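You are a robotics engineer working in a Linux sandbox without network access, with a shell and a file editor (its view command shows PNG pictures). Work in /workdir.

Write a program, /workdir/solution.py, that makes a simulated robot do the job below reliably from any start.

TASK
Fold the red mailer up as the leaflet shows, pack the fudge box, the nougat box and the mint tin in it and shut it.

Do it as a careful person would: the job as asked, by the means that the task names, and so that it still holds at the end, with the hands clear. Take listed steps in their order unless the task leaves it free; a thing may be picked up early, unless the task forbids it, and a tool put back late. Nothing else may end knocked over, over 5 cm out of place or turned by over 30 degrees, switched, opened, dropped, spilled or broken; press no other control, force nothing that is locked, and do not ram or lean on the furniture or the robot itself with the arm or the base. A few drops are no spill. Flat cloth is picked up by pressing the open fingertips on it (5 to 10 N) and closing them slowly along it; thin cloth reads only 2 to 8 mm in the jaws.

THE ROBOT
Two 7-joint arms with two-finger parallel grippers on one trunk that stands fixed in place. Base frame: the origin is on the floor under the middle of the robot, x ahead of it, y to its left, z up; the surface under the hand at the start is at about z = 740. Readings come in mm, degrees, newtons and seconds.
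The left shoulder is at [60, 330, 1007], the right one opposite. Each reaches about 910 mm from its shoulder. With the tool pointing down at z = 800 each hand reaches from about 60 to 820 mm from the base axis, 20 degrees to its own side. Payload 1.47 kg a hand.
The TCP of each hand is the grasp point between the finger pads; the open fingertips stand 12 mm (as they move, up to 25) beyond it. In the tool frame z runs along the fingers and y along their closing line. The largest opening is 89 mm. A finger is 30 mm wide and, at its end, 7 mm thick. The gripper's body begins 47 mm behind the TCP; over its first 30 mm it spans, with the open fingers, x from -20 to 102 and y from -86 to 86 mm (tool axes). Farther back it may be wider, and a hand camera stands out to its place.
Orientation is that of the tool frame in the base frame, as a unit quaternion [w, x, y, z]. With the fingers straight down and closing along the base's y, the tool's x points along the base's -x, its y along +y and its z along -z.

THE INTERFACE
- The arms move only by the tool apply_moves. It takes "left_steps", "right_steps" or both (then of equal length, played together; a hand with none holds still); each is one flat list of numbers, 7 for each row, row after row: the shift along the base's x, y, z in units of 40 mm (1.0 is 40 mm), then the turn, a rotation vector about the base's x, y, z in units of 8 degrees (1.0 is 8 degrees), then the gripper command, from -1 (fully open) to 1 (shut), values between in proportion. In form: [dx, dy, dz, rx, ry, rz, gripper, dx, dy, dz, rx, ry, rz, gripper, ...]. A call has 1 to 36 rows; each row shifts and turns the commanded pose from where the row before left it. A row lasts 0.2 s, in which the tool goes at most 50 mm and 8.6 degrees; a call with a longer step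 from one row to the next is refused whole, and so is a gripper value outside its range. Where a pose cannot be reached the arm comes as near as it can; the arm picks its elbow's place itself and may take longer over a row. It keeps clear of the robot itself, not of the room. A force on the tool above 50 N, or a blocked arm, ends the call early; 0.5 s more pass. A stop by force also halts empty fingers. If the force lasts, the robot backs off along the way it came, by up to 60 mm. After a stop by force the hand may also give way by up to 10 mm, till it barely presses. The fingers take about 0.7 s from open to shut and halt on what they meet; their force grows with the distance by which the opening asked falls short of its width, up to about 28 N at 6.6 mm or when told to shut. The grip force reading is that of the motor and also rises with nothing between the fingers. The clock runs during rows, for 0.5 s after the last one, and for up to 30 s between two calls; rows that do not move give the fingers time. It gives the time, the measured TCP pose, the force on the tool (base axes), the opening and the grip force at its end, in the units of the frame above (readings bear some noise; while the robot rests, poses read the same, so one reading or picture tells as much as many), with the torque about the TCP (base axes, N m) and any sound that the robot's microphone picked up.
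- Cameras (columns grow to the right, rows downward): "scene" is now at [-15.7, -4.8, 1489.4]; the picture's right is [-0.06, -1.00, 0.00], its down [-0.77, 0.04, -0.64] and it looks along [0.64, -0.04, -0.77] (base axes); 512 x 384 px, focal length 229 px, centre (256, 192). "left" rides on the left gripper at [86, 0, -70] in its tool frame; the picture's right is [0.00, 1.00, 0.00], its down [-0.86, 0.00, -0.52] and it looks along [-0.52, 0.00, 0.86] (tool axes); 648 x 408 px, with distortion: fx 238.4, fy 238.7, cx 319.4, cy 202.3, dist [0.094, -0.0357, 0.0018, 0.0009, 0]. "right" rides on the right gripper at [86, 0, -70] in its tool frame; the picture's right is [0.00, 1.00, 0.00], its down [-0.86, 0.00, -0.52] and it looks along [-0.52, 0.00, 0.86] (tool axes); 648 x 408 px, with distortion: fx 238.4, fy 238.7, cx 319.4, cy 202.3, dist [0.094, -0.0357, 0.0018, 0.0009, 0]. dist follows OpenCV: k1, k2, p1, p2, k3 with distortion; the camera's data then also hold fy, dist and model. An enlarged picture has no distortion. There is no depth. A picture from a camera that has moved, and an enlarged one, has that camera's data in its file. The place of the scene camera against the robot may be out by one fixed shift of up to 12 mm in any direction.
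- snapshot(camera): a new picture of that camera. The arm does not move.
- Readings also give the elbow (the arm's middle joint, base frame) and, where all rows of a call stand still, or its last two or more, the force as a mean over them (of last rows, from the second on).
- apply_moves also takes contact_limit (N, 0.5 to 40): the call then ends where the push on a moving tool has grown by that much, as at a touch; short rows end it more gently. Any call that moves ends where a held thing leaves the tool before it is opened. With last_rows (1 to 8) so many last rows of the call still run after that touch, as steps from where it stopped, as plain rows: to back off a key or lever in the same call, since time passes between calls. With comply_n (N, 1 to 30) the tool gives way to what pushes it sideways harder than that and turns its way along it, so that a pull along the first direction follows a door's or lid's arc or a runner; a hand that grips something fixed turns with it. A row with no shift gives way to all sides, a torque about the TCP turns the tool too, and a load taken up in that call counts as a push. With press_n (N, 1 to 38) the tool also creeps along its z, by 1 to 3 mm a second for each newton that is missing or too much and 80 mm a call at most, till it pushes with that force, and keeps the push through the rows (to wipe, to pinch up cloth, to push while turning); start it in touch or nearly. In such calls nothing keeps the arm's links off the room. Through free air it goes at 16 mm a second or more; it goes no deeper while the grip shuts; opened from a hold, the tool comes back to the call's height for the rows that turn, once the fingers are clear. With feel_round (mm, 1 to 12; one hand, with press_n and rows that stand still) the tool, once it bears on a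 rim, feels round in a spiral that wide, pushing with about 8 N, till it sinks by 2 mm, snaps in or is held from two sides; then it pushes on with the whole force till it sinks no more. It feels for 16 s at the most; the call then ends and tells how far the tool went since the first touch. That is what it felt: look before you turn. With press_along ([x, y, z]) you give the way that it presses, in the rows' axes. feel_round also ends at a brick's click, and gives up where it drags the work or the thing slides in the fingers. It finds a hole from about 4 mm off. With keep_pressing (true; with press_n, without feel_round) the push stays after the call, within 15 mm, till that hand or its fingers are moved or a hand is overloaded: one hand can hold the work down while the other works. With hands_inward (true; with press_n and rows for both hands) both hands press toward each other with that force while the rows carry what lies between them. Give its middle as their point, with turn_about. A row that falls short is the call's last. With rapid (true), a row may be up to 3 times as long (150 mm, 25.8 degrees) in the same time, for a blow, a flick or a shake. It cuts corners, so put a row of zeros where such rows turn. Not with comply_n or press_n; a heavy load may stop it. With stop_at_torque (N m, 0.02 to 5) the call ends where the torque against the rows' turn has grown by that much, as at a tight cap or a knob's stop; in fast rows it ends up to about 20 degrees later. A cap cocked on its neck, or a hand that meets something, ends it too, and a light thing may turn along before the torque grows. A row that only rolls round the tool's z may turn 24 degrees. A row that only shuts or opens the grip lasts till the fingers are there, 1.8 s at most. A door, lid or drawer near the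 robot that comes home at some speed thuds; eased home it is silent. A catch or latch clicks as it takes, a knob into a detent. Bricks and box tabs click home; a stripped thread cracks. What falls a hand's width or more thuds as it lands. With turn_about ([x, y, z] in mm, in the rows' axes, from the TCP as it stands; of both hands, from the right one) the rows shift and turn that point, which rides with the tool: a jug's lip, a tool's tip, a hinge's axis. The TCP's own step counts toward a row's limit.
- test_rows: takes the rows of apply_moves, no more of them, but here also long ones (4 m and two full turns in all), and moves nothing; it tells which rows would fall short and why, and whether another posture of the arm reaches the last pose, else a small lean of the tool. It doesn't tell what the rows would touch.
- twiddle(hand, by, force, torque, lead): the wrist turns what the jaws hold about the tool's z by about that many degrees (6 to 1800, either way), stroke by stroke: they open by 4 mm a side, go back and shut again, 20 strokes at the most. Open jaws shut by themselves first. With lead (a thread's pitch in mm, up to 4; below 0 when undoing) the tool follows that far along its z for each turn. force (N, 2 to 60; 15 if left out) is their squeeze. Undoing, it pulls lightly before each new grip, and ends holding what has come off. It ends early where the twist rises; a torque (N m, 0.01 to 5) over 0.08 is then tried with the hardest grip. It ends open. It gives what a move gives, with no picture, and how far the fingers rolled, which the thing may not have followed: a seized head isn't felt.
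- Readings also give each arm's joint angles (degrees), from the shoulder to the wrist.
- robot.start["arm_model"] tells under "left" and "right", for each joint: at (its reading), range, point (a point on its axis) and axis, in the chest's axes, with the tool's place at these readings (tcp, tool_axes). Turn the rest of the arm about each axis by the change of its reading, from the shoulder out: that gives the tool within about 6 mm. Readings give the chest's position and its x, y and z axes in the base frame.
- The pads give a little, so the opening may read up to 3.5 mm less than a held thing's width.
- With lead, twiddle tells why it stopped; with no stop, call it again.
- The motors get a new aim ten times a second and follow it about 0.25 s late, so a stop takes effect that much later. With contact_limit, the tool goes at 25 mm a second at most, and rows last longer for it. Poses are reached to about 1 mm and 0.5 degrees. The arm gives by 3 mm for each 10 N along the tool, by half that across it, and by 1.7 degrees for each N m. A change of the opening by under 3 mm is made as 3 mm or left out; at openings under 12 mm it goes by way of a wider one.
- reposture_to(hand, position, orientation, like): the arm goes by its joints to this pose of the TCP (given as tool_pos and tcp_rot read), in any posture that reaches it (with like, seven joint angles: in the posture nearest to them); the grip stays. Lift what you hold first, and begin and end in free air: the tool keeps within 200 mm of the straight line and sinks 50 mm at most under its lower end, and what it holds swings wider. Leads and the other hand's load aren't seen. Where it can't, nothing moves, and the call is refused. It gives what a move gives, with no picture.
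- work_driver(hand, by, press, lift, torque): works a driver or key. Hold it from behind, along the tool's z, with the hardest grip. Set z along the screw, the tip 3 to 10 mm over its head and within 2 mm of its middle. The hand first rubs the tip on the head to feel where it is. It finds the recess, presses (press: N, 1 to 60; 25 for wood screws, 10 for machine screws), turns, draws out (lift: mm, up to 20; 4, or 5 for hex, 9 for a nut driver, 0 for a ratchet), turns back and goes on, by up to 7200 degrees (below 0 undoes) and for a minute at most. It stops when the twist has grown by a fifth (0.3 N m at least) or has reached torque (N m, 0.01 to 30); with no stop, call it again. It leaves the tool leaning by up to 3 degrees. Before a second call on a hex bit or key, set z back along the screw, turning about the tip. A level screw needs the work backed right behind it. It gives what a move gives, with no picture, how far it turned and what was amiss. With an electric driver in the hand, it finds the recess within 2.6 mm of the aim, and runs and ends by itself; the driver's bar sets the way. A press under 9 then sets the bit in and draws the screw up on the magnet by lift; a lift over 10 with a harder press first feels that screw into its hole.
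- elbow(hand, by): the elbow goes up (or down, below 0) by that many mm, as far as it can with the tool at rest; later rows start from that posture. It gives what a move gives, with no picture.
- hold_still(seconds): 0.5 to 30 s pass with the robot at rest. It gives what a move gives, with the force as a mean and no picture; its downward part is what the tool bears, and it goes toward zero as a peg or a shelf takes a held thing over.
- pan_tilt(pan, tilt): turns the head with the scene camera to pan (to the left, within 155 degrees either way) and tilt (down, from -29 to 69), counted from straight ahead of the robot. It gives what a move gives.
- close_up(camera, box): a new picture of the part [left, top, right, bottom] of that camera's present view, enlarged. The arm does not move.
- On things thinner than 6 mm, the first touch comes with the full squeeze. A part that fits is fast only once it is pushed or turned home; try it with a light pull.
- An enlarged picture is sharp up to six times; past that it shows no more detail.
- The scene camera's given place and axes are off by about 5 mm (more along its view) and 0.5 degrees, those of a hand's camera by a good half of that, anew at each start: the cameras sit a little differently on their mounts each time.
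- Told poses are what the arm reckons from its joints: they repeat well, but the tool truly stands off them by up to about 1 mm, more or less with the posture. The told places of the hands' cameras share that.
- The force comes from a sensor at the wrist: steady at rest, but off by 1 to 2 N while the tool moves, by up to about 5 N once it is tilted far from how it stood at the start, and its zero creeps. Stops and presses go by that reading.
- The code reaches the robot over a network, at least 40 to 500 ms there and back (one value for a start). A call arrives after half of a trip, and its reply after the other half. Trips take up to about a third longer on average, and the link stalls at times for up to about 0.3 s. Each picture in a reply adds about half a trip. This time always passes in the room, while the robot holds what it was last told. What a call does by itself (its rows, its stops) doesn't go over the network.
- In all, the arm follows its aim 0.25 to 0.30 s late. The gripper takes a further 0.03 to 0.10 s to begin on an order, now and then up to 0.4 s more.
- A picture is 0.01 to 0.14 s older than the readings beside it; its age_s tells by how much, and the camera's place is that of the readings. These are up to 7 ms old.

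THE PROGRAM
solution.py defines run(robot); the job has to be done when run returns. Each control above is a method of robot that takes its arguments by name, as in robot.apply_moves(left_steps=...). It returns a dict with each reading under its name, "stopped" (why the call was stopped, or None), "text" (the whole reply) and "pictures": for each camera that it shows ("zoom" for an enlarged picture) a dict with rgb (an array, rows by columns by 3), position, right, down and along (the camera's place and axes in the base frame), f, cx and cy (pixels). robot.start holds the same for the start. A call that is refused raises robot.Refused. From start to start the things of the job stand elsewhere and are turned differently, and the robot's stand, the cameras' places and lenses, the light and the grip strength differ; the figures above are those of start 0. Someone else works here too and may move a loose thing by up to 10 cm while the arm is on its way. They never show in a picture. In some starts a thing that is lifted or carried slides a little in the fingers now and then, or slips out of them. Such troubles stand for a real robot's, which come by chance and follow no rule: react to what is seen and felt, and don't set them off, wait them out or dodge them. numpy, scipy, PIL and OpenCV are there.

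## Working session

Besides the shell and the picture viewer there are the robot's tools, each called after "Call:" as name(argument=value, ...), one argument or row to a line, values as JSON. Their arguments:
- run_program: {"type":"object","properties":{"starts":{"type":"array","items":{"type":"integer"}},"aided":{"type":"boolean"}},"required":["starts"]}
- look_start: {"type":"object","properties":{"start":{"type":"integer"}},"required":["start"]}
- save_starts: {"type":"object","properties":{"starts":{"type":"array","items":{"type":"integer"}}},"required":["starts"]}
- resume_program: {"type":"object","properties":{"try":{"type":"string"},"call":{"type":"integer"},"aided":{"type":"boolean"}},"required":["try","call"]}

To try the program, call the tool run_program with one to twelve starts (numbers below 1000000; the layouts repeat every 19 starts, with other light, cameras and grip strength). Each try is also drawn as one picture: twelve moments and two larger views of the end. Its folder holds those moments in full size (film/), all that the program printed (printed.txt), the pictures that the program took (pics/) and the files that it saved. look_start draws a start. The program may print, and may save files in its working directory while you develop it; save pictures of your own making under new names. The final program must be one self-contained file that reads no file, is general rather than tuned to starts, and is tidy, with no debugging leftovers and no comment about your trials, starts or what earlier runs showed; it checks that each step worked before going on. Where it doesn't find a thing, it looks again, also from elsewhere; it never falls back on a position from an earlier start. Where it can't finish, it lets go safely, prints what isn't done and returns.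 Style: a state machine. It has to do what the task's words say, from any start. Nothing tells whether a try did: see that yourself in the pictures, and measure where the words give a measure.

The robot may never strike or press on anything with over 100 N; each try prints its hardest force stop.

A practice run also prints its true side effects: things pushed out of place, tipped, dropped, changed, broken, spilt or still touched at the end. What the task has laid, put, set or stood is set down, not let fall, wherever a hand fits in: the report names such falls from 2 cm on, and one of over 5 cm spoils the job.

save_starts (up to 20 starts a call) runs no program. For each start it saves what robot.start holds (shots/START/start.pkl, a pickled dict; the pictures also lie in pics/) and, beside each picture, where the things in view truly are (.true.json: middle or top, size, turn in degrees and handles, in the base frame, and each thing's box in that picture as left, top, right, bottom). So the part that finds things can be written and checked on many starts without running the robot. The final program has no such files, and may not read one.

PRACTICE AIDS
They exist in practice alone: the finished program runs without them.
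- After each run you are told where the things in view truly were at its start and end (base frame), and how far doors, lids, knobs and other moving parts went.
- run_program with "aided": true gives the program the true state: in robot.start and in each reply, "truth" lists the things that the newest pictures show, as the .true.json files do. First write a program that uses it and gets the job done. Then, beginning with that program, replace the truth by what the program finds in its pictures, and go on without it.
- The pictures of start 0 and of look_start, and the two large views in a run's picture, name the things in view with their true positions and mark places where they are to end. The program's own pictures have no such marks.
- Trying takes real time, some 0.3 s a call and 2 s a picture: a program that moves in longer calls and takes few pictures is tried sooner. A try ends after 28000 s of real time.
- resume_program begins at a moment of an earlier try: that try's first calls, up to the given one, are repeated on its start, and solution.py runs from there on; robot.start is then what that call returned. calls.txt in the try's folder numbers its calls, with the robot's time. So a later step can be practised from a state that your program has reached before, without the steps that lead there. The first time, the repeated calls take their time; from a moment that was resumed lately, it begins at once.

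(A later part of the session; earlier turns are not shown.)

Call:
run_program(
  starts=[103,107,109,104,111,112,113,114,115,116,117,118],
  aided=true,
)

```text
start 103: the program ran to its end; ended at 742 s after 384 calls; force stops 0; side effects: none; picture: runs/054_start103/film.png
truly, at the start (base frame, mm): red mailer middle [439.0, 17.0, 741.0], turned -86.0 degrees; fudge box middle [455.0, -304.0, 750.0], turned -104.0 degrees; red mailer inside top [443.0, 17.0, 743.0], turned -86.0 degrees; nougat box middle [525.0, 245.0, 749.0], turned -11.0 degrees; mint tin middle [522.0, -293.0, 749.0], turned -88.0 degrees; red mailer left outer wall middle [430.0, 134.0, 741.0], turned to -0.0 degrees (shut 90.0, open 0.0); red mailer left wall top middle [428.0, 167.0, 741.0], turned to -0.0 degrees (shut 90.0, open 0.0); red mailer left inner wall middle [426.0, 198.0, 741.0], turned to -0.0 degrees (shut 90.0, open 0.0); red mailer left back ear middle [505.0, 127.0, 741.0], turned to 0.0 degrees (shut 90.0, open 0.0); red mailer left front ear middle [358.0, 116.0, 741.0], turned to -0.0 degrees (shut 90.0, open 0.0); red mailer right inner wall middle [453.0, -164.0, 741.0], turned to -0.0 degrees (shut 90.0, open 0.0); red mailer back wall middle [515.0, 23.0, 741.0], turned to -0.0 degrees (shut 90.0, open 0.0); red mailer left lid wing middle [581.0, 126.0, 741.0], turned to 0.0 degrees (shut 90.0, open 0.0); red mailer front wall middle [364.0, 11.0, 741.0], turned to 0.0 degrees (shut 90.0, open 0.0); red mailer right wall top middle [451.0, -132.0, 741.0], turned to -0.0 degrees (shut 90.0, open 0.0); red mailer lid middle [588.0, 28.0, 741.0], turned to -0.0 degrees (shut 90.0, open 0.0)
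truly, at the end (base frame, mm): red mailer left wall top middle [455.0, 66.0, 799.0], turned to 94.1 degrees (shut 90.0, open 0.0); red mailer right wall top middle [454.0, -105.0, 799.0], turned to 94.1 degrees (shut 90.0, open 0.0); red mailer left outer wall middle [455.0, 69.0, 771.0], turned to 89.5 degrees (shut 90.0, open 0.0); red mailer right outer wall middle [454.0, -108.0, 771.0], turned to 89.5 degrees (shut 90.0, open 0.0); red mailer left inner wall middle [455.0, 62.0, 771.0], turned to 85.2 degrees (shut 90.0, open 0.0); red mailer left lid wing middle [457.0, 56.0, 777.0], turned to 95.0 degrees (shut 90.0, open 0.0); red mailer right lid wing middle [456.0, -95.0, 777.0], turned to 93.4 degrees (shut 90.0, open 0.0); red mailer right inner wall middle [454.0, -101.0, 771.0], turned to 85.2 degrees (shut 90.0, open 0.0); red mailer lid middle [455.0, -20.0, 797.0], turned to 91.5 degrees (shut 90.0, open 0.0); red mailer front wall middle [408.0, -19.0, 770.0], turned to 89.2 degrees (shut 90.0, open 0.0); red mailer tuck flap middle [411.0, -19.0, 770.0], turned to 88.0 degrees (shut 90.0, open 0.0); red mailer back wall middle [501.0, -20.0, 771.0], turned to 91.2 degrees (shut 90.0, open 0.0)
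truly, parts that move: red mailer left outer wall turns from 90 (shut) to 0 (open) degrees: -0 at the start, -0 to 90.4 on the way, 89.5 at the end; red mailer left wall top turns from 90 (shut) to 0 (open) degrees: -0 at the start, -0.3 to 99.4 on the way, 94.1 at the end; red mailer left inner wall turns from 90 (shut) to 0 (open) degrees: -0 at the start, -0 to 109.6 on the way, 85.2 at the end; red mailer left back ear turns from 90 (shut) to 0 (open) degrees: 0 at the start, -36.8 to 148 on the way, 89.4 at the end; red mailer left front ear turns from 90 (shut) to 0 (open) degrees: -0 at the start, -2.4 to 148.5 on the way, 89.4 at the end; red mailer right inner wall turns from 90 (shut) to 0 (open) degrees: -0 at the start, -0 to 109.6 on the way, 85.2 at the end; red mailer back wall turns from 90 (shut) to 0 (open) degrees: -0 at the start, -1.1 to 150.5 on the way, 91.2 at the end; red mailer left lid wing turns from 90 (shut) to 0 (open) degrees: 0 at the start, -0.4 to 163.8 on the way, 95 at the end
The mailer is folded, packed and shut.

start 107: the program ran to its end; ended at 764 s after 380 calls; force stops 0; side effects: none; picture: runs/054_start107/film.png
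truly, at the start (base frame, mm): red mailer middle [567.0, -141.0, 741.0], turned -75.0 degrees; fudge box middle [555.0, -413.0, 750.0], turned -98.0 degrees; red mailer inside top [570.0, -140.0, 743.0], turned -75.0 degrees; nougat box middle [607.0, 143.0, 749.0], turned -82.0 degrees; mint tin middle [623.0, -404.0, 749.0], turned -103.0 degrees; red mailer left inner wall middle [519.0, 34.0, 741.0], turned to -0.0 degrees (shut 90.0, open 0.0); red mailer left wall top middle [528.0, 3.0, 741.0], turned to -0.0 degrees (shut 90.0, open 0.0); red mailer right front ear middle [522.0, -262.0, 741.0], turned to -0.0 degrees (shut 90.0, open 0.0); red mailer left outer wall middle [536.0, -28.0, 741.0], turned to -0.0 degrees (shut 90.0, open 0.0); red mailer left front ear middle [468.0, -59.0, 741.0], turned to -0.0 degrees (shut 90.0, open 0.0); red mailer right wall top middle [606.0, -286.0, 741.0], turned to -0.0 degrees (shut 90.0, open 0.0); red mailer right inner wall middle [614.0, -316.0, 741.0], turned to -0.0 degrees (shut 90.0, open 0.0); red mailer right outer wall middle [597.0, -255.0, 741.0], turned to -0.0 degrees (shut 90.0, open 0.0); red mailer left back ear middle [611.0, -21.0, 741.0], turned to 0.0 degrees (shut 90.0, open 0.0); red mailer front wall middle [494.0, -161.0, 741.0], turned to 0.0 degrees (shut 90.0, open 0.0); red mailer left lid wing middle [685.0, -8.0, 741.0], turned to 0.0 degrees (shut 90.0, open 0.0)
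truly, at the end (base frame, mm): red mailer left wall top middle [481.0, -46.0, 799.0], turned to 94.1 degrees (shut 90.0, open 0.0); red mailer right wall top middle [481.0, -216.0, 799.0], turned to 94.2 degrees (shut 90.0, open 0.0); red mailer right outer wall middle [481.0, -219.0, 771.0], turned to 89.5 degrees (shut 90.0, open 0.0); red mailer left outer wall middle [481.0, -42.0, 771.0], turned to 89.5 degrees (shut 90.0, open 0.0); red mailer right lid wing middle [483.0, -207.0, 777.0], turned to 93.2 degrees (shut 90.0, open 0.0); red mailer left lid wing middle [483.0, -55.0, 777.0], turned to 94.4 degrees (shut 90.0, open 0.0); red mailer right inner wall middle [481.0, -212.0, 771.0], turned to 85.0 degrees (shut 90.0, open 0.0); red mailer left inner wall middle [481.0, -49.0, 771.0], turned to 85.2 degrees (shut 90.0, open 0.0); red mailer lid middle [482.0, -131.0, 797.0], turned to 91.5 degrees (shut 90.0, open 0.0); red mailer front wall middle [434.0, -131.0, 770.0], turned to 89.2 degrees (shut 90.0, open 0.0); red mailer tuck flap middle [437.0, -131.0, 770.0], turned to 88.0 degrees (shut 90.0, open 0.0); red mailer back wall middle [527.0, -131.0, 771.0], turned to 91.2 degrees (shut 90.0, open 0.0)
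truly, parts that move: red mailer left inner wall turns from 90 (shut) to 0 (open) degrees: -0 at the start, -0 to 102.7 on the way, 85.2 at the end; red mailer left wall top turns from 90 (shut) to 0 (open) degrees: -0 at the start, -0.2 to 99.4 on the way, 94.1 at the end; red mailer right front ear turns from 90 (shut) to 0 (open) degrees: -0 at the start, -0.8 to 150.1 on the way, 89.4 at the end; red mailer left outer wall turns from 90 (shut) to 0 (open) degrees: -0 at the start, -0 to 90.5 on the way, 89.5 at the end; red mailer left front ear turns from 90 (shut) to 0 (open) degrees: -0 at the start, -0.8 to 150.9 on the way, 89.4 at the end; red mailer right wall top turns from 90 (shut) to 0 (open) degrees: -0 at the start, -0.1 to 97.6 on the way, 94.2 at the end; red mailer right inner wall turns from 90 (shut) to 0 (open) degrees: -0 at the start, -0.1 to 99.2 on the way, 85 at the end; red mailer right outer wall turns from 90 (shut) to 0 (open) degrees: -0 at the start, -0 to 90.5 on the way, 89.5 at the end
The mailer is folded, packed and shut.

start 109: the program ran to its end; ended at 976 s after 460 calls; force stops 0; side effects: none; picture: runs/054_start109/film.png
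truly, at the start (base frame, mm): red mailer middle [504.0, 36.0, 741.0], turned -57.0 degrees; fudge box middle [441.0, -323.0, 750.0], turned -105.0 degrees; red mailer inside top [508.0, 38.0, 743.0], turned -57.0 degrees; nougat box middle [512.0, 300.0, 749.0], turned -103.0 degrees; mint tin middle [557.0, -292.0, 749.0], turned -65.0 degrees; red mailer left inner wall middle [405.0, 187.0, 741.0], turned to -0.0 degrees (shut 90.0, open 0.0); red mailer left wall top middle [422.0, 161.0, 741.0], turned to -0.0 degrees (shut 90.0, open 0.0); red mailer left outer wall middle [440.0, 134.0, 741.0], turned to -0.0 degrees (shut 90.0, open 0.0); red mailer left back ear middle [508.0, 164.0, 741.0], turned to 0.0 degrees (shut 90.0, open 0.0); red mailer left front ear middle [385.0, 83.0, 741.0], turned to -0.0 degrees (shut 90.0, open 0.0); red mailer left lid wing middle [575.0, 199.0, 741.0], turned to 0.0 degrees (shut 90.0, open 0.0); red mailer back wall middle [568.0, 77.0, 741.0], turned to -0.0 degrees (shut 90.0, open 0.0); red mailer front wall middle [442.0, -6.0, 741.0], turned to 0.0 degrees (shut 90.0, open 0.0); red mailer lid middle [629.0, 118.0, 741.0], turned to -0.0 degrees (shut 90.0, open 0.0); red mailer right front ear middle [501.0, -93.0, 741.0], turned to -0.0 degrees (shut 90.0, open 0.0); red mailer tuck flap middle [688.0, 157.0, 741.0], turned to -0.0 degrees (shut 90.0, open 0.0)
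truly, at the end (base frame, mm): red mailer left wall top middle [445.0, 88.0, 799.0], turned to 94.3 degrees (shut 90.0, open 0.0); red mailer right wall top middle [447.0, -82.0, 799.0], turned to 94.1 degrees (shut 90.0, open 0.0); red mailer left outer wall middle [445.0, 91.0, 771.0], turned to 89.5 degrees (shut 90.0, open 0.0); red mailer right outer wall middle [447.0, -86.0, 771.0], turned to 89.5 degrees (shut 90.0, open 0.0); red mailer left inner wall middle [445.0, 84.0, 771.0], turned to 85.0 degrees (shut 90.0, open 0.0); red mailer left lid wing middle [447.0, 78.0, 777.0], turned to 96.0 degrees (shut 90.0, open 0.0); red mailer right inner wall middle [447.0, -79.0, 771.0], turned to 85.2 degrees (shut 90.0, open 0.0); red mailer right lid wing middle [448.0, -72.0, 777.0], turned to 95.3 degrees (shut 90.0, open 0.0); red mailer lid middle [446.0, 3.0, 797.0], turned to 91.5 degrees (shut 90.0, open 0.0); red mailer front wall middle [399.0, 2.0, 770.0], turned to 89.2 degrees (shut 90.0, open 0.0); red mailer tuck flap middle [402.0, 2.0, 770.0], turned to 88.0 degrees (shut 90.0, open 0.0); red mailer back wall middle [492.0, 3.0, 771.0], turned to 91.2 degrees (shut 90.0, open 0.0)
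truly, parts that move: red mailer left inner wall turns from 90 (shut) to 0 (open) degrees: -0 at the start, -0 to 99.1 on the way, 85 at the end; red mailer left wall top turns from 90 (shut) to 0 (open) degrees: -0 at the start, -0 to 99.5 on the way, 94.3 at the end; red mailer left outer wall turns from 90 (shut) to 0 (open) degrees: -0 at the start, -0 to 90.5 on the way, 89.5 at the end; red mailer left back ear turns from 90 (shut) to 0 (open) degrees: 0 at the start, -29.8 to 147.6 on the way, 89.4 at the end; red mailer left front ear turns from 90 (shut) to 0 (open) degrees: -0 at the start, -2.1 to 151 on the way, 89.4 at the end; red mailer left lid wing turns from 90 (shut) to 0 (open) degrees: 0 at the start, -0.5 to 164.5 on the way, 96 at the end; red mailer back wall turns from 90 (shut) to 0 (open) degrees: -0 at the start, -1.2 to 148.8 on the way, 91.2 at the end; red mailer front wall turns from 90 (shut) to 0 (open) degrees: 0 at the start, 0 to 135.4 on the way, 89.2 at the end
fold right side: the side is not between the fingers
pack: the nougat box is not in the jaws
The mailer is folded, packed and shut.

start 104: the program ran to its end; ended at 734 s after 402 calls; force stops 0; side effects: none; picture: runs/054_start104/film.png
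truly, at the start (base frame, mm): red mailer middle [544.0, 131.0, 741.0], turned -73.0 degrees; fudge box middle [481.0, -186.0, 750.0], turned -91.0 degrees; red mailer inside top [548.0, 132.0, 743.0], turned -73.0 degrees; nougat box middle [580.0, 400.0, 749.0], turned -35.0 degrees; mint tin middle [604.0, -176.0, 749.0], turned -75.0 degrees; red mailer right front ear middle [505.0, 9.0, 741.0], turned to -0.0 degrees (shut 90.0, open 0.0); red mailer right inner wall middle [599.0, -42.0, 741.0], turned to -0.0 degrees (shut 90.0, open 0.0); red mailer right wall top middle [589.0, -12.0, 741.0], turned to -0.0 degrees (shut 90.0, open 0.0); red mailer right outer wall middle [579.0, 19.0, 741.0], turned to -0.0 degrees (shut 90.0, open 0.0); red mailer front wall middle [472.0, 109.0, 741.0], turned to 0.0 degrees (shut 90.0, open 0.0); red mailer left front ear middle [442.0, 209.0, 741.0], turned to -0.0 degrees (shut 90.0, open 0.0); red mailer right back ear middle [646.0, 53.0, 741.0], turned to 0.0 degrees (shut 90.0, open 0.0); red mailer left inner wall middle [490.0, 304.0, 741.0], turned to -0.0 degrees (shut 90.0, open 0.0); red mailer left wall top middle [499.0, 274.0, 741.0], turned to -0.0 degrees (shut 90.0, open 0.0); red mailer left outer wall middle [509.0, 243.0, 741.0], turned to -0.0 degrees (shut 90.0, open 0.0); red mailer back wall middle [616.0, 154.0, 741.0], turned to -0.0 degrees (shut 90.0, open 0.0)
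truly, at the end (base frame, mm): red mailer left wall top middle [479.0, 197.0, 799.0], turned to 94.1 degrees (shut 90.0, open 0.0); red mailer right wall top middle [480.0, 27.0, 799.0], turned to 94.0 degrees (shut 90.0, open 0.0); red mailer left outer wall middle [479.0, 200.0, 771.0], turned to 89.5 degrees (shut 90.0, open 0.0); red mailer right outer wall middle [480.0, 23.0, 771.0], turned to 89.5 degrees (shut 90.0, open 0.0); red mailer left lid wing middle [480.0, 187.0, 777.0], turned to 94.3 degrees (shut 90.0, open 0.0); red mailer left inner wall middle [479.0, 193.0, 771.0], turned to 85.2 degrees (shut 90.0, open 0.0); red mailer right inner wall middle [480.0, 30.0, 771.0], turned to 85.2 degrees (shut 90.0, open 0.0); red mailer right lid wing middle [481.0, 37.0, 777.0], turned to 94.5 degrees (shut 90.0, open 0.0); red mailer lid middle [479.0, 112.0, 797.0], turned to 91.5 degrees (shut 90.0, open 0.0); red mailer front wall middle [432.0, 112.0, 770.0], turned to 89.2 degrees (shut 90.0, open 0.0); red mailer tuck flap middle [435.0, 112.0, 770.0], turned to 88.0 degrees (shut 90.0, open 0.0); red mailer back wall middle [525.0, 112.0, 771.0], turned to 91.2 degrees (shut 90.0, open 0.0)
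truly, parts that move: red mailer right front ear turns from 90 (shut) to 0 (open) degrees: -0 at the start, -3.6 to 149.9 on the way, 89.4 at the end; red mailer right inner wall turns from 90 (shut) to 0 (open) degrees: -0 at the start, -0 to 108.9 on the way, 85.2 at the end; red mailer right wall top turns from 90 (shut) to 0 (open) degrees: -0 at the start, -0.3 to 98.9 on the way, 94 at the end; red mailer right outer wall turns from 90 (shut) to 0 (open) degrees: -0 at the start, -0.1 to 90.5 on the way, 89.5 at the end; red mailer front wall turns from 90 (shut) to 0 (open) degrees: 0 at the start, 0 to 136.4 on the way, 89.2 at the end; red mailer left front ear turns from 90 (shut) to 0 (open) degrees: -0 at the start, -3.6 to 150.3 on the way, 89.4 at the end; red mailer right back ear turns from 90 (shut) to 0 (open) degrees: 0 at the start, -31.2 to 151.6 on the way, 89.4 at the end; red mailer left inner wall turns from 90 (shut) to 0 (open) degrees: -0 at the start, -0.1 to 109.3 on the way, 85.2 at the end
The mailer is folded, packed and shut.

start 111: the program ran to its end; ended at 736 s after 384 calls; force stops 0; side effects: none; picture: runs/054_start111/film.png
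truly, at the start (base frame, mm): red mailer middle [419.0, -51.0, 741.0], turned -95.0 degrees; fudge box middle [474.0, -360.0, 750.0], turned -75.0 degrees; red mailer inside top [423.0, -51.0, 743.0], turned -95.0 degrees; nougat box middle [514.0, 213.0, 749.0], turned 67.0 degrees; mint tin middle [562.0, -366.0, 749.0], turned -97.0 degrees; red mailer right inner wall middle [403.0, -231.0, 741.0], turned to -0.0 degrees (shut 90.0, open 0.0); red mailer right wall top middle [406.0, -200.0, 741.0], turned to -0.0 degrees (shut 90.0, open 0.0); red mailer right outer wall middle [409.0, -168.0, 741.0], turned to -0.0 degrees (shut 90.0, open 0.0); red mailer right front ear middle [336.0, -149.0, 741.0], turned to -0.0 degrees (shut 90.0, open 0.0); red mailer left front ear middle [355.0, 60.0, 741.0], turned to -0.0 degrees (shut 90.0, open 0.0); red mailer left outer wall middle [430.0, 66.0, 741.0], turned to -0.0 degrees (shut 90.0, open 0.0); red mailer left wall top middle [433.0, 99.0, 741.0], turned to -0.0 degrees (shut 90.0, open 0.0); red mailer left inner wall middle [435.0, 130.0, 741.0], turned to -0.0 degrees (shut 90.0, open 0.0); red mailer right back ear middle [484.0, -162.0, 741.0], turned to 0.0 degrees (shut 90.0, open 0.0); red mailer left back ear middle [502.0, 47.0, 741.0], turned to 0.0 degrees (shut 90.0, open 0.0); red mailer front wall middle [344.0, -44.0, 741.0], turned to -0.0 degrees (shut 90.0, open 0.0)
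truly, at the end (base frame, mm): red mailer left wall top middle [467.0, 11.0, 799.0], turned to 94.2 degrees (shut 90.0, open 0.0); red mailer right wall top middle [468.0, -159.0, 799.0], turned to 94.2 degrees (shut 90.0, open 0.0); red mailer left outer wall middle [467.0, 15.0, 771.0], turned to 89.5 degrees (shut 90.0, open 0.0); red mailer right outer wall middle [468.0, -163.0, 771.0], turned to 89.5 degrees (shut 90.0, open 0.0); red mailer left inner wall middle [467.0, 7.0, 771.0], turned to 85.1 degrees (shut 90.0, open 0.0); red mailer left lid wing middle [469.0, 1.0, 777.0], turned to 95.9 degrees (shut 90.0, open 0.0); red mailer right inner wall middle [468.0, -155.0, 771.0], turned to 85.1 degrees (shut 90.0, open 0.0); red mailer right lid wing middle [469.0, -149.0, 777.0], turned to 94.9 degrees (shut 90.0, open 0.0); red mailer lid middle [468.0, -74.0, 797.0], turned to 91.5 degrees (shut 90.0, open 0.0); red mailer front wall middle [421.0, -74.0, 770.0], turned to 89.2 degrees (shut 90.0, open 0.0); red mailer tuck flap middle [424.0, -74.0, 770.0], turned to 88.0 degrees (shut 90.0, open 0.0); red mailer back wall middle [513.0, -74.0, 771.0], turned to 91.2 degrees (shut 90.0, open 0.0); mailer leaflet middle [846.0, 1.0, 873.0], turned -101.0 degrees
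truly, parts that move: red mailer right inner wall turns from 90 (shut) to 0 (open) degrees: -0 at the start, -0.1 to 110 on the way, 85.1 at the end; red mailer right wall top turns from 90 (shut) to 0 (open) degrees: -0 at the start, -0 to 99.2 on the way, 94.2 at the end; red mailer right outer wall turns from 90 (shut) to 0 (open) degrees: -0 at the start, -0 to 90.5 on the way, 89.5 at the end; red mailer right front ear turns from 90 (shut) to 0 (open) degrees: -0 at the start, -4.5 to 148.4 on the way, 89.4 at the end; red mailer left front ear turns from 90 (shut) to 0 (open) degrees: -0 at the start, -4.5 to 151.7 on the way, 89.4 at the end; red mailer left outer wall turns from 90 (shut) to 0 (open) degrees: -0 at the start, -0 to 90.4 on the way, 89.5 at the end; red mailer left wall top turns from 90 (shut) to 0 (open) degrees: -0 at the start, -0.3 to 99.1 on the way, 94.2 at the end; red mailer left inner wall turns from 90 (shut) to 0 (open) degrees: -0 at the start, -0 to 109.4 on the way, 85.1 at the end
The mailer is folded, packed and shut.

start 112: the program ran to its end; ended at 839 s after 405 calls; force stops 0; side effects: none; picture: runs/054_start112/film.png
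truly, at the start (base frame, mm): red mailer middle [422.0, -78.0, 741.0], turned -117.0 degrees; fudge box middle [371.0, -323.0, 750.0], turned -124.0 degrees; red mailer inside top [426.0, -80.0, 743.0], turned -117.0 degrees; nougat box middle [479.0, 314.0, 749.0], turned -9.0 degrees; mint tin middle [464.0, -312.0, 749.0], turned -68.0 degrees; red mailer left inner wall middle [505.0, 83.0, 741.0], turned to -0.0 degrees (shut 90.0, open 0.0); red mailer left wall top middle [490.0, 55.0, 741.0], turned to -0.0 degrees (shut 90.0, open 0.0); red mailer left front ear middle [404.0, 49.0, 741.0], turned to -0.0 degrees (shut 90.0, open 0.0); red mailer left outer wall middle [476.0, 26.0, 741.0], turned to -0.0 degrees (shut 90.0, open 0.0); red mailer right lid wing middle [510.0, -233.0, 741.0], turned to 0.0 degrees (shut 90.0, open 0.0); red mailer right back ear middle [440.0, -205.0, 741.0], turned to 0.0 degrees (shut 90.0, open 0.0); red mailer left back ear middle [536.0, -18.0, 741.0], turned to 0.0 degrees (shut 90.0, open 0.0); red mailer right inner wall middle [339.0, -240.0, 741.0], turned to -0.0 degrees (shut 90.0, open 0.0); red mailer right wall top middle [354.0, -212.0, 741.0], turned to -0.0 degrees (shut 90.0, open 0.0); red mailer front wall middle [355.0, -44.0, 741.0], turned to 0.0 degrees (shut 90.0, open 0.0); red mailer right outer wall middle [369.0, -183.0, 741.0], turned to -0.0 degrees (shut 90.0, open 0.0)
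truly, at the end (base frame, mm): red mailer right wall top middle [438.0, -88.0, 799.0], turned to 94.1 degrees (shut 90.0, open 0.0); red mailer left wall top middle [443.0, 83.0, 799.0], turned to 94.2 degrees (shut 90.0, open 0.0); red mailer right outer wall middle [437.0, -91.0, 771.0], turned to 89.5 degrees (shut 90.0, open 0.0); red mailer left outer wall middle [443.0, 86.0, 771.0], turned to 89.5 degrees (shut 90.0, open 0.0); red mailer right inner wall middle [438.0, -84.0, 771.0], turned to 85.1 degrees (shut 90.0, open 0.0); red mailer left lid wing middle [444.0, 73.0, 777.0], turned to 93.6 degrees (shut 90.0, open 0.0); red mailer right lid wing middle [440.0, -78.0, 777.0], turned to 95.4 degrees (shut 90.0, open 0.0); red mailer left inner wall middle [442.0, 79.0, 771.0], turned to 85.1 degrees (shut 90.0, open 0.0); red mailer lid middle [440.0, -3.0, 797.0], turned to 91.5 degrees (shut 90.0, open 0.0); red mailer front wall middle [393.0, -1.0, 770.0], turned to 89.2 degrees (shut 90.0, open 0.0); red mailer tuck flap middle [396.0, -1.0, 770.0], turned to 88.1 degrees (shut 90.0, open 0.0); red mailer back wall middle [486.0, -4.0, 771.0], turned to 91.2 degrees (shut 90.0, open 0.0); mailer leaflet middle [805.0, 20.0, 873.0], turned -100.0 degrees
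truly, parts that move: red mailer left inner wall turns from 90 (shut) to 0 (open) degrees: -0 at the start, -0.2 to 106.7 on the way, 85.1 at the end; red mailer left wall top turns from 90 (shut) to 0 (open) degrees: -0 at the start, -0.1 to 99 on the way, 94.2 at the end; red mailer left front ear turns from 90 (shut) to 0 (open) degrees: -0 at the start, -0.3 to 151.4 on the way, 89.4 at the end; red mailer left outer wall turns from 90 (shut) to 0 (open) degrees: -0 at the start, -0.5 to 90.5 on the way, 89.5 at the end; red mailer right lid wing turns from 90 (shut) to 0 (open) degrees: 0 at the start, -0.1 to 163 on the way, 95.4 at the end; red mailer right back ear turns from 90 (shut) to 0 (open) degrees: 0 at the start, -43.6 to 149.5 on the way, 89.4 at the end; red mailer left back ear turns from 90 (shut) to 0 (open) degrees: 0 at the start, -41.6 to 147.1 on the way, 89.4 at the end; red mailer right inner wall turns from 90 (shut) to 0 (open) degrees: -0 at the start, -0 to 108.9 on the way, 85.1 at the end
The mailer is folded, packed and shut.

start 113: the program ran to its end; ended at 1182 s after 612 calls; force stops 0; side effects: none; picture: runs/054_start113/film.png
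truly, at the start (base frame, mm): red mailer middle [518.0, 127.0, 741.0], turned -64.0 degrees; fudge box middle [493.0, -278.0, 750.0], turned -96.0 degrees; red mailer inside top [522.0, 128.0, 743.0], turned -64.0 degrees; nougat box middle [550.0, 366.0, 749.0], turned 1.0 degrees; mint tin middle [575.0, -259.0, 749.0], turned -102.0 degrees; red mailer left wall top middle [454.0, 262.0, 741.0], turned to -0.0 degrees (shut 90.0, open 0.0); red mailer left outer wall middle [468.0, 232.0, 741.0], turned to -0.0 degrees (shut 90.0, open 0.0); red mailer left inner wall middle [440.0, 290.0, 741.0], turned to -0.0 degrees (shut 90.0, open 0.0); red mailer left front ear middle [406.0, 189.0, 741.0], turned to -0.0 degrees (shut 90.0, open 0.0); red mailer left back ear middle [540.0, 253.0, 741.0], turned to 0.0 degrees (shut 90.0, open 0.0); red mailer right front ear middle [497.0, 0.0, 741.0], turned to -0.0 degrees (shut 90.0, open 0.0); red mailer left lid wing middle [610.0, 279.0, 741.0], turned to 0.0 degrees (shut 90.0, open 0.0); red mailer front wall middle [451.0, 94.0, 741.0], turned to 0.0 degrees (shut 90.0, open 0.0); red mailer back wall middle [587.0, 159.0, 741.0], turned to -0.0 degrees (shut 90.0, open 0.0); red mailer right inner wall middle [597.0, -37.0, 741.0], turned to -0.0 degrees (shut 90.0, open 0.0); red mailer right wall top middle [583.0, -9.0, 741.0], turned to -0.0 degrees (shut 90.0, open 0.0)
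truly, at the end (base frame, mm): red mailer middle [454.0, -112.0, 741.0], turned -80.0 degrees; fudge box middle [465.0, -149.0, 753.0], turned 9.0 degrees; red mailer inside top [458.0, -111.0, 743.0], turned -80.0 degrees; nougat box middle [550.0, 366.0, 749.0], turned 1.0 degrees; mint tin middle [575.0, -259.0, 749.0], turned -102.0 degrees; red mailer left lid wing middle [484.0, -7.0, 844.0], turned to 0.5 degrees (shut 90.0, open 0.0); red mailer right lid wing middle [518.0, -200.0, 844.0], turned to -1.3 degrees (shut 90.0, open 0.0); red mailer right wall top middle [469.0, -196.0, 799.0], turned to 93.6 degrees (shut 90.0, open 0.0); red mailer left wall top middle [439.0, -28.0, 799.0], turned to 93.9 degrees (shut 90.0, open 0.0); red mailer tuck flap middle [501.0, -104.0, 915.0], turned to 1.1 degrees (shut 90.0, open 0.0); red mailer right front ear middle [443.0, -200.0, 769.0], turned to 89.4 degrees (shut 90.0, open 0.0); red mailer right outer wall middle [469.0, -199.0, 771.0], turned to 89.5 degrees (shut 90.0, open 0.0); red mailer right inner wall middle [468.0, -192.0, 771.0], turned to 85.7 degrees (shut 90.0, open 0.0); red mailer left outer wall middle [439.0, -25.0, 771.0], turned to 89.5 degrees (shut 90.0, open 0.0); red mailer left inner wall middle [440.0, -32.0, 771.0], turned to 85.4 degrees (shut 90.0, open 0.0); red mailer right back ear middle [495.0, -191.0, 769.0], turned to 89.4 degrees (shut 90.0, open 0.0)
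truly, parts that move: red mailer left wall top turns from 90 (shut) to 0 (open) degrees: -0 at the start, -0 to 99.4 on the way, 93.9 at the end; red mailer left outer wall turns from 90 (shut) to 0 (open) degrees: -0 at the start, -0 to 90.4 on the way, 89.5 at the end; red mailer left inner wall turns from 90 (shut) to 0 (open) degrees: -0 at the start, -0.1 to 109.5 on the way, 85.4 at the end; red mailer left front ear turns from 90 (shut) to 0 (open) degrees: -0 at the start, -0 to 151.1 on the way, 89.4 at the end; red mailer left back ear turns from 90 (shut) to 0 (open) degrees: 0 at the start, -38.2 to 142.4 on the way, 89.4 at the end; red mailer right front ear turns from 90 (shut) to 0 (open) degrees: -0 at the start, -0 to 150.2 on the way, 89.4 at the end; red mailer left lid wing turns from 90 (shut) to 0 (open) degrees: 0 at the start, 0 to 1 on the way, 0.5 at the end; red mailer front wall turns from 90 (shut) to 0 (open) degrees: 0 at the start, 0 to 134.1 on the way, 90.2 at the end
pack: the fudge box doesn't lie in its place
pack: the fudge box doesn't lie in its place
pack: the fudge box doesn't lie in its place
pack: the fudge box doesn't lie in its place
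pack: the fudge box doesn't lie in its place
pack: the fudge box doesn't lie in its place
pack: the fudge box doesn't lie in its place
pack: the fudge box doesn't lie in its place
pack: the fudge box doesn't lie in its place
pack: the fudge box doesn't lie in its place
pack: the fudge box doesn't lie in its place
pack: the fudge box doesn't lie in its place
Not done: pack and all that follows. The mailer is not shut.

start 114: the program ran to its end; ended at 890 s after 419 calls; force stops 0; side effects: none; picture: runs/054_start114/film.png
truly, at the start (base frame, mm): red mailer middle [551.0, -67.0, 741.0], turned -79.0 degrees; fudge box middle [526.0, -341.0, 750.0], turned -114.0 degrees; red mailer inside top [555.0, -67.0, 743.0], turned -79.0 degrees; nougat box middle [617.0, 229.0, 749.0], turned -164.0 degrees; mint tin middle [662.0, -312.0, 749.0], turned -104.0 degrees; red mailer left inner wall middle [515.0, 110.0, 741.0], turned to -0.0 degrees (shut 90.0, open 0.0); red mailer left wall top middle [521.0, 80.0, 741.0], turned to -0.0 degrees (shut 90.0, open 0.0); red mailer left front ear middle [457.0, 21.0, 741.0], turned to -0.0 degrees (shut 90.0, open 0.0); red mailer left outer wall middle [527.0, 48.0, 741.0], turned to -0.0 degrees (shut 90.0, open 0.0); red mailer left back ear middle [602.0, 50.0, 741.0], turned to 0.0 degrees (shut 90.0, open 0.0); red mailer right front ear middle [499.0, -185.0, 741.0], turned to -0.0 degrees (shut 90.0, open 0.0); red mailer front wall middle [477.0, -82.0, 741.0], turned to 0.0 degrees (shut 90.0, open 0.0); red mailer left lid wing middle [677.0, 58.0, 741.0], turned to 0.0 degrees (shut 90.0, open 0.0); red mailer back wall middle [625.0, -52.0, 741.0], turned to -0.0 degrees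 (shut 90.0, open 0.0); red mailer right wall top middle [581.0, -214.0, 741.0], turned to -0.0 degrees (shut 90.0, open 0.0); red mailer right inner wall middle [587.0, -245.0, 741.0], turned to -0.0 degrees (shut 90.0, open 0.0)
truly, at the end (base frame, mm): red mailer right wall top middle [484.0, -121.0, 799.0], turned to 94.1 degrees (shut 90.0, open 0.0); red mailer left wall top middle [486.0, 49.0, 799.0], turned to 93.9 degrees (shut 90.0, open 0.0); red mailer right outer wall middle [484.0, -125.0, 771.0], turned to 89.5 degrees (shut 90.0, open 0.0); red mailer left outer wall middle [486.0, 52.0, 771.0], turned to 89.5 degrees (shut 90.0, open 0.0); red mailer right inner wall middle [484.0, -118.0, 771.0], turned to 85.2 degrees (shut 90.0, open 0.0); red mailer right lid wing middle [486.0, -111.0, 777.0], turned to 95.6 degrees (shut 90.0, open 0.0); red mailer left inner wall middle [486.0, 45.0, 771.0], turned to 85.4 degrees (shut 90.0, open 0.0); red mailer left lid wing middle [488.0, 39.0, 777.0], turned to 95.0 degrees (shut 90.0, open 0.0); red mailer lid middle [485.0, -36.0, 797.0], turned to 91.5 degrees (shut 90.0, open 0.0); red mailer front wall middle [438.0, -36.0, 770.0], turned to 89.2 degrees (shut 90.0, open 0.0); red mailer tuck flap middle [441.0, -36.0, 770.0], turned to 88.0 degrees (shut 90.0, open 0.0); red mailer back wall middle [531.0, -37.0, 771.0], turned to 91.2 degrees (shut 90.0, open 0.0)
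truly, parts that move: red mailer left inner wall turns from 90 (shut) to 0 (open) degrees: -0 at the start, -0 to 109.7 on the way, 85.4 at the end; red mailer left wall top turns from 90 (shut) to 0 (open) degrees: -0 at the start, -0.3 to 99.6 on the way, 93.9 at the end; red mailer left front ear turns from 90 (shut) to 0 (open) degrees: -0 at the start, -3.9 to 149.9 on the way, 89.4 at the end; red mailer left outer wall turns from 90 (shut) to 0 (open) degrees: -0 at the start, -0.1 to 90.5 on the way, 89.5 at the end; red mailer left back ear turns from 90 (shut) to 0 (open) degrees: 0 at the start, -26.5 to 148.1 on the way, 89.4 at the end; red mailer right front ear turns from 90 (shut) to 0 (open) degrees: -0 at the start, -3.9 to 150.9 on the way, 89.4 at the end; red mailer front wall turns from 90 (shut) to 0 (open) degrees: 0 at the start, 0 to 136.5 on the way, 89.2 at the end; red mailer left lid wing turns from 90 (shut) to 0 (open) degrees: 0 at the start, -0.3 to 162.9 on the way, 95 at the end
raise back wall: the fingers met nothing to press on
The mailer is folded, packed and shut.

start 115: the program ran to its end; ended at 795 s after 411 calls; force stops 0; side effects: none; picture: runs/054_start115/film.png
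truly, at the start (base frame, mm): red mailer middle [399.0, 102.0, 741.0], turned -100.0 degrees; fudge box middle [413.0, -302.0, 750.0], turned -68.0 degrees; red mailer inside top [402.0, 102.0, 743.0], turned -100.0 degrees; nougat box middle [461.0, 348.0, 749.0], turned 115.0 degrees; mint tin middle [484.0, -297.0, 749.0], turned -87.0 degrees; red mailer right inner wall middle [367.0, -76.0, 741.0], turned to -0.0 degrees (shut 90.0, open 0.0); red mailer right wall top middle [372.0, -45.0, 741.0], turned to -0.0 degrees (shut 90.0, open 0.0); red mailer right back ear middle [453.0, -14.0, 741.0], turned to 0.0 degrees (shut 90.0, open 0.0); red mailer right outer wall middle [378.0, -13.0, 741.0], turned to -0.0 degrees (shut 90.0, open 0.0); red mailer right lid wing middle [528.0, -20.0, 741.0], turned to 0.0 degrees (shut 90.0, open 0.0); red mailer right front ear middle [307.0, 12.0, 741.0], turned to -0.0 degrees (shut 90.0, open 0.0); red mailer back wall middle [473.0, 89.0, 741.0], turned to -0.0 degrees (shut 90.0, open 0.0); red mailer left outer wall middle [419.0, 218.0, 741.0], turned to -0.0 degrees (shut 90.0, open 0.0); red mailer left wall top middle [425.0, 250.0, 741.0], turned to -0.0 degrees (shut 90.0, open 0.0); red mailer lid middle [546.0, 76.0, 741.0], turned to -0.0 degrees (shut 90.0, open 0.0); red mailer left front ear middle [344.0, 219.0, 741.0], turned to -0.0 degrees (shut 90.0, open 0.0)
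truly, at the end (base frame, mm): red mailer left wall top middle [475.0, 150.0, 799.0], turned to 94.2 degrees (shut 90.0, open 0.0); red mailer right wall top middle [481.0, -20.0, 799.0], turned to 93.8 degrees (shut 90.0, open 0.0); red mailer left outer wall middle [475.0, 154.0, 771.0], turned to 89.5 degrees (shut 90.0, open 0.0); red mailer right outer wall middle [481.0, -23.0, 771.0], turned to 89.5 degrees (shut 90.0, open 0.0); red mailer left lid wing middle [477.0, 141.0, 777.0], turned to 92.4 degrees (shut 90.0, open 0.0); red mailer left inner wall middle [475.0, 147.0, 771.0], turned to 85.1 degrees (shut 90.0, open 0.0); red mailer right inner wall middle [481.0, -16.0, 771.0], turned to 85.5 degrees (shut 90.0, open 0.0); red mailer right lid wing middle [482.0, -10.0, 777.0], turned to 95.3 degrees (shut 90.0, open 0.0); red mailer lid middle [478.0, 65.0, 797.0], turned to 91.5 degrees (shut 90.0, open 0.0); red mailer front wall middle [431.0, 64.0, 770.0], turned to 89.2 degrees (shut 90.0, open 0.0); red mailer tuck flap middle [434.0, 64.0, 770.0], turned to 88.0 degrees (shut 90.0, open 0.0); red mailer back wall middle [524.0, 67.0, 771.0], turned to 91.2 degrees (shut 90.0, open 0.0); mailer leaflet middle [800.0, 98.0, 873.0], turned -95.0 degrees
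truly, parts that move: red mailer right inner wall turns from 90 (shut) to 0 (open) degrees: -0 at the start, -0 to 101.1 on the way, 85.5 at the end; red mailer right wall top turns from 90 (shut) to 0 (open) degrees: -0 at the start, -0.4 to 98.9 on the way, 93.8 at the end; red mailer right back ear turns from 90 (shut) to 0 (open) degrees: 0 at the start, -28.7 to 151.5 on the way, 89.4 at the end; red mailer right outer wall turns from 90 (shut) to 0 (open) degrees: -0 at the start, -0 to 90.5 on the way, 89.5 at the end; red mailer right lid wing turns from 90 (shut) to 0 (open) degrees: 0 at the start, -1.3 to 166.1 on the way, 95.3 at the end; red mailer right front ear turns from 90 (shut) to 0 (open) degrees: -0 at the start, -4 to 148.4 on the way, 89.4 at the end; red mailer back wall turns from 90 (shut) to 0 (open) degrees: -0 at the start, -1.2 to 148.5 on the way, 91.2 at the end; red mailer left outer wall turns from 90 (shut) to 0 (open) degrees: -0 at the start, -0 to 90.5 on the way, 89.5 at the end
pack: the fudge box met the mailer's rim
The mailer is folded, packed and shut.

start 116: the program ran to its end; ended at 816 s after 424 calls; force stops 0; side effects: none; picture: runs/054_start116/film.png
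truly, at the start (base frame, mm): red mailer middle [613.0, 40.0, 741.0], turned -122.0 degrees; fudge box middle [615.0, -322.0, 750.0], turned -95.0 degrees; red mailer inside top [617.0, 38.0, 743.0], turned -122.0 degrees; nougat box middle [646.0, 319.0, 749.0], turned -166.0 degrees; mint tin middle [688.0, -303.0, 749.0], turned -104.0 degrees; red mailer front wall middle [550.0, 80.0, 741.0], turned to 0.0 degrees (shut 90.0, open 0.0); red mailer right front ear middle [495.0, -9.0, 741.0], turned to -0.0 degrees (shut 90.0, open 0.0); red mailer left front ear middle [607.0, 168.0, 741.0], turned to -0.0 degrees (shut 90.0, open 0.0); red mailer right outer wall middle [550.0, -59.0, 741.0], turned to -0.0 degrees (shut 90.0, open 0.0); red mailer right inner wall middle [516.0, -113.0, 741.0], turned to 0.0 degrees (shut 90.0, open 0.0); red mailer right wall top middle [533.0, -86.0, 741.0], turned to -0.0 degrees (shut 90.0, open 0.0); red mailer left outer wall middle [676.0, 139.0, 741.0], turned to -0.0 degrees (shut 90.0, open 0.0); red mailer left wall top middle [694.0, 167.0, 741.0], turned to -0.0 degrees (shut 90.0, open 0.0); red mailer back wall middle [677.0, 0.0, 741.0], turned to -0.0 degrees (shut 90.0, open 0.0); red mailer right back ear middle [619.0, -88.0, 741.0], turned to 0.0 degrees (shut 90.0, open 0.0); red mailer left inner wall middle [711.0, 193.0, 741.0], turned to -0.0 degrees (shut 90.0, open 0.0)
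truly, at the end (base frame, mm): red mailer left wall top middle [535.0, 82.0, 799.0], turned to 92.9 degrees (shut 90.0, open 0.0); red mailer right wall top middle [535.0, -88.0, 799.0], turned to 93.9 degrees (shut 90.0, open 0.0); red mailer left outer wall middle [535.0, 86.0, 771.0], turned to 89.5 degrees (shut 90.0, open 0.0); red mailer right outer wall middle [535.0, -91.0, 771.0], turned to 89.5 degrees (shut 90.0, open 0.0); red mailer left inner wall middle [535.0, 79.0, 771.0], turned to 86.4 degrees (shut 90.0, open 0.0); red mailer left lid wing middle [536.0, 72.0, 777.0], turned to 94.7 degrees (shut 90.0, open 0.0); red mailer right lid wing middle [536.0, -78.0, 777.0], turned to 93.9 degrees (shut 90.0, open 0.0); red mailer right inner wall middle [535.0, -84.0, 771.0], turned to 85.4 degrees (shut 90.0, open 0.0); red mailer lid middle [535.0, -3.0, 797.0], turned to 91.5 degrees (shut 90.0, open 0.0); red mailer front wall middle [488.0, -3.0, 770.0], turned to 89.2 degrees (shut 90.0, open 0.0); red mailer tuck flap middle [491.0, -3.0, 770.0], turned to 88.1 degrees (shut 90.0, open 0.0); red mailer back wall middle [581.0, -3.0, 771.0], turned to 91.2 degrees (shut 90.0, open 0.0)
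truly, parts that move: red mailer front wall turns from 90 (shut) to 0 (open) degrees: 0 at the start, 0 to 133.9 on the way, 89.2 at the end; red mailer right front ear turns from 90 (shut) to 0 (open) degrees: -0 at the start, -0 to 150.6 on the way, 89.4 at the end; red mailer left front ear turns from 90 (shut) to 0 (open) degrees: -0 at the start, -0 to 145.2 on the way, 89.4 at the end; red mailer right outer wall turns from 90 (shut) to 0 (open) degrees: -0 at the start, -0 to 90.5 on the way, 89.5 at the end; red mailer right inner wall turns from 90 (shut) to 0 (open) degrees: 0 at the start, 0 to 109.7 on the way, 85.4 at the end; red mailer right wall top turns from 90 (shut) to 0 (open) degrees: -0 at the start, -0.2 to 98.9 on the way, 93.9 at the end; red mailer left outer wall turns from 90 (shut) to 0 (open) degrees: -0 at the start, -0 to 90.4 on the way, 89.5 at the end; red mailer left wall top turns from 90 (shut) to 0 (open) degrees: -0 at the start, -0.2 to 99.4 on the way, 92.9 at the end
fold left side: the left outer wall stands at -0 degrees
The mailer is folded, packed and shut.

start 117: the program ran to its end; ended at 743 s after 386 calls; force stops 0; side effects: none; picture: runs/054_start117/film.png
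truly, at the start (base frame, mm): red mailer middle [573.0, -34.0, 741.0], turned -70.0 degrees; fudge box middle [535.0, -343.0, 750.0], turned -77.0 degrees; red mailer inside top [576.0, -32.0, 743.0], turned -70.0 degrees; nougat box middle [594.0, 241.0, 749.0], turned 24.0 degrees; mint tin middle [649.0, -315.0, 749.0], turned -87.0 degrees; red mailer left inner wall middle [511.0, 137.0, 741.0], turned to -0.0 degrees (shut 90.0, open 0.0); red mailer left wall top middle [521.0, 107.0, 741.0], turned to -0.0 degrees (shut 90.0, open 0.0); red mailer left front ear middle [467.0, 40.0, 741.0], turned to -0.0 degrees (shut 90.0, open 0.0); red mailer left outer wall middle [532.0, 77.0, 741.0], turned to -0.0 degrees (shut 90.0, open 0.0); red mailer left back ear middle [606.0, 90.0, 741.0], turned to 0.0 degrees (shut 90.0, open 0.0); red mailer front wall middle [502.0, -59.0, 741.0], turned to 0.0 degrees (shut 90.0, open 0.0); red mailer left lid wing middle [679.0, 109.0, 741.0], turned to 0.0 degrees (shut 90.0, open 0.0); red mailer right front ear middle [539.0, -157.0, 741.0], turned to -0.0 degrees (shut 90.0, open 0.0); red mailer back wall middle [644.0, -8.0, 741.0], turned to -0.0 degrees (shut 90.0, open 0.0); red mailer right inner wall middle [635.0, -204.0, 741.0], turned to -0.0 degrees (shut 90.0, open 0.0); red mailer right wall top middle [624.0, -174.0, 741.0], turned to -0.0 degrees (shut 90.0, open 0.0)
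truly, at the end (base frame, mm): red mailer right wall top middle [486.0, -122.0, 799.0], turned to 94.1 degrees (shut 90.0, open 0.0); red mailer left wall top middle [489.0, 48.0, 799.0], turned to 93.9 degrees (shut 90.0, open 0.0); red mailer right outer wall middle [486.0, -125.0, 771.0], turned to 89.5 degrees (shut 90.0, open 0.0); red mailer left outer wall middle [489.0, 52.0, 771.0], turned to 89.5 degrees (shut 90.0, open 0.0); red mailer right lid wing middle [488.0, -113.0, 777.0], turned to 93.0 degrees (shut 90.0, open 0.0); red mailer right inner wall middle [486.0, -118.0, 771.0], turned to 85.2 degrees (shut 90.0, open 0.0); red mailer left lid wing middle [491.0, 39.0, 777.0], turned to 92.7 degrees (shut 90.0, open 0.0); red mailer left inner wall middle [489.0, 44.0, 771.0], turned to 85.3 degrees (shut 90.0, open 0.0); red mailer lid middle [488.0, -37.0, 797.0], turned to 91.5 degrees (shut 90.0, open 0.0); red mailer front wall middle [441.0, -36.0, 770.0], turned to 89.2 degrees (shut 90.0, open 0.0); red mailer tuck flap middle [444.0, -36.0, 770.0], turned to 88.0 degrees (shut 90.0, open 0.0); red mailer back wall middle [534.0, -38.0, 771.0], turned to 91.2 degrees (shut 90.0, open 0.0)
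truly, parts that move: red mailer left inner wall turns from 90 (shut) to 0 (open) degrees: -0 at the start, -0 to 109.8 on the way, 85.3 at the end; red mailer left wall top turns from 90 (shut) to 0 (open) degrees: -0 at the start, -0.3 to 99.5 on the way, 93.9 at the end; red mailer left front ear turns from 90 (shut) to 0 (open) degrees: -0 at the start, -1.7 to 149.2 on the way, 89.4 at the end; red mailer left outer wall turns from 90 (shut) to 0 (open) degrees: -0 at the start, -0.2 to 90.5 on the way, 89.5 at the end; red mailer left back ear turns from 90 (shut) to 0 (open) degrees: 0 at the start, -27.8 to 145.5 on the way, 89.4 at the end; red mailer front wall turns from 90 (shut) to 0 (open) degrees: 0 at the start, 0 to 135.2 on the way, 89.2 at the end; red mailer left lid wing turns from 90 (shut) to 0 (open) degrees: 0 at the start, -0.7 to 162.3 on the way, 92.7 at the end; red mailer right front ear turns from 90 (shut) to 0 (open) degrees: -0 at the start, -1.7 to 150.7 on the way, 89.4 at the end
The mailer is folded, packed and shut.

start 118: the program ran to its end; ended at 712 s after 374 calls; force stops 0; side effects: none; picture: runs/054_start118/film.png
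truly, at the start (base frame, mm): red mailer middle [467.0, -27.0, 741.0], turned -93.0 degrees; fudge box middle [488.0, -294.0, 750.0], turned -120.0 degrees; red mailer inside top [471.0, -28.0, 743.0], turned -93.0 degrees; nougat box middle [579.0, 291.0, 749.0], turned 122.0 degrees; mint tin middle [584.0, -289.0, 749.0], turned -118.0 degrees; red mailer right inner wall middle [458.0, -209.0, 741.0], turned to -0.0 degrees (shut 90.0, open 0.0); red mailer right wall top middle [460.0, -177.0, 741.0], turned to -0.0 degrees (shut 90.0, open 0.0); red mailer right outer wall middle [461.0, -145.0, 741.0], turned to -0.0 degrees (shut 90.0, open 0.0); red mailer right back ear middle [536.0, -136.0, 741.0], turned to 0.0 degrees (shut 90.0, open 0.0); red mailer right front ear middle [388.0, -129.0, 741.0], turned to -0.0 degrees (shut 90.0, open 0.0); red mailer left wall top middle [474.0, 122.0, 741.0], turned to -0.0 degrees (shut 90.0, open 0.0); red mailer left outer wall middle [473.0, 90.0, 741.0], turned to -0.0 degrees (shut 90.0, open 0.0); red mailer left inner wall middle [476.0, 154.0, 741.0], turned to -0.0 degrees (shut 90.0, open 0.0); red mailer left back ear middle [546.0, 74.0, 741.0], turned to 0.0 degrees (shut 90.0, open 0.0); red mailer left front ear middle [398.0, 81.0, 741.0], turned to -0.0 degrees (shut 90.0, open 0.0); red mailer right lid wing middle [611.0, -132.0, 741.0], turned to 0.0 degrees (shut 90.0, open 0.0)
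truly, at the end (base frame, mm): red mailer left wall top middle [450.0, 87.0, 799.0], turned to 94.1 degrees (shut 90.0, open 0.0); red mailer right wall top middle [453.0, -83.0, 799.0], turned to 94.1 degrees (shut 90.0, open 0.0); red mailer left outer wall middle [450.0, 90.0, 771.0], turned to 89.5 degrees (shut 90.0, open 0.0); red mailer right outer wall middle [453.0, -87.0, 771.0], turned to 89.5 degrees (shut 90.0, open 0.0); red mailer left inner wall middle [450.0, 83.0, 771.0], turned to 85.2 degrees (shut 90.0, open 0.0); red mailer left lid wing middle [452.0, 77.0, 777.0], turned to 95.2 degrees (shut 90.0, open 0.0); red mailer right inner wall middle [453.0, -80.0, 771.0], turned to 85.2 degrees (shut 90.0, open 0.0); red mailer right lid wing middle [455.0, -74.0, 777.0], turned to 94.4 degrees (shut 90.0, open 0.0); red mailer lid middle [452.0, 2.0, 797.0], turned to 91.5 degrees (shut 90.0, open 0.0); red mailer front wall middle [405.0, 1.0, 770.0], turned to 89.2 degrees (shut 90.0, open 0.0); red mailer tuck flap middle [408.0, 1.0, 770.0], turned to 88.1 degrees (shut 90.0, open 0.0); red mailer back wall middle [497.0, 3.0, 771.0], turned to 91.2 degrees (shut 90.0, open 0.0)
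truly, parts that move: red mailer right inner wall turns from 90 (shut) to 0 (open) degrees: -0 at the start, -0.1 to 109.8 on the way, 85.2 at the end; red mailer right wall top turns from 90 (shut) to 0 (open) degrees: -0 at the start, -0 to 97.2 on the way, 94.1 at the end; red mailer right outer wall turns from 90 (shut) to 0 (open) degrees: -0 at the start, -0 to 90.5 on the way, 89.5 at the end; red mailer right back ear turns from 90 (shut) to 0 (open) degrees: 0 at the start, -29.8 to 154.2 on the way, 89.4 at the end; red mailer right front ear turns from 90 (shut) to 0 (open) degrees: -0 at the start, -4.3 to 149.9 on the way, 89.4 at the end; red mailer left wall top turns from 90 (shut) to 0 (open) degrees: -0 at the start, -0.3 to 98.7 on the way, 94.1 at the end; red mailer left outer wall turns from 90 (shut) to 0 (open) degrees: -0 at the start, -0 to 90.5 on the way, 89.5 at the end; red mailer left inner wall turns from 90 (shut) to 0 (open) degrees: -0 at the start, -0 to 110.1 on the way, 85.2 at the end
The mailer is folded, packed and shut.
```

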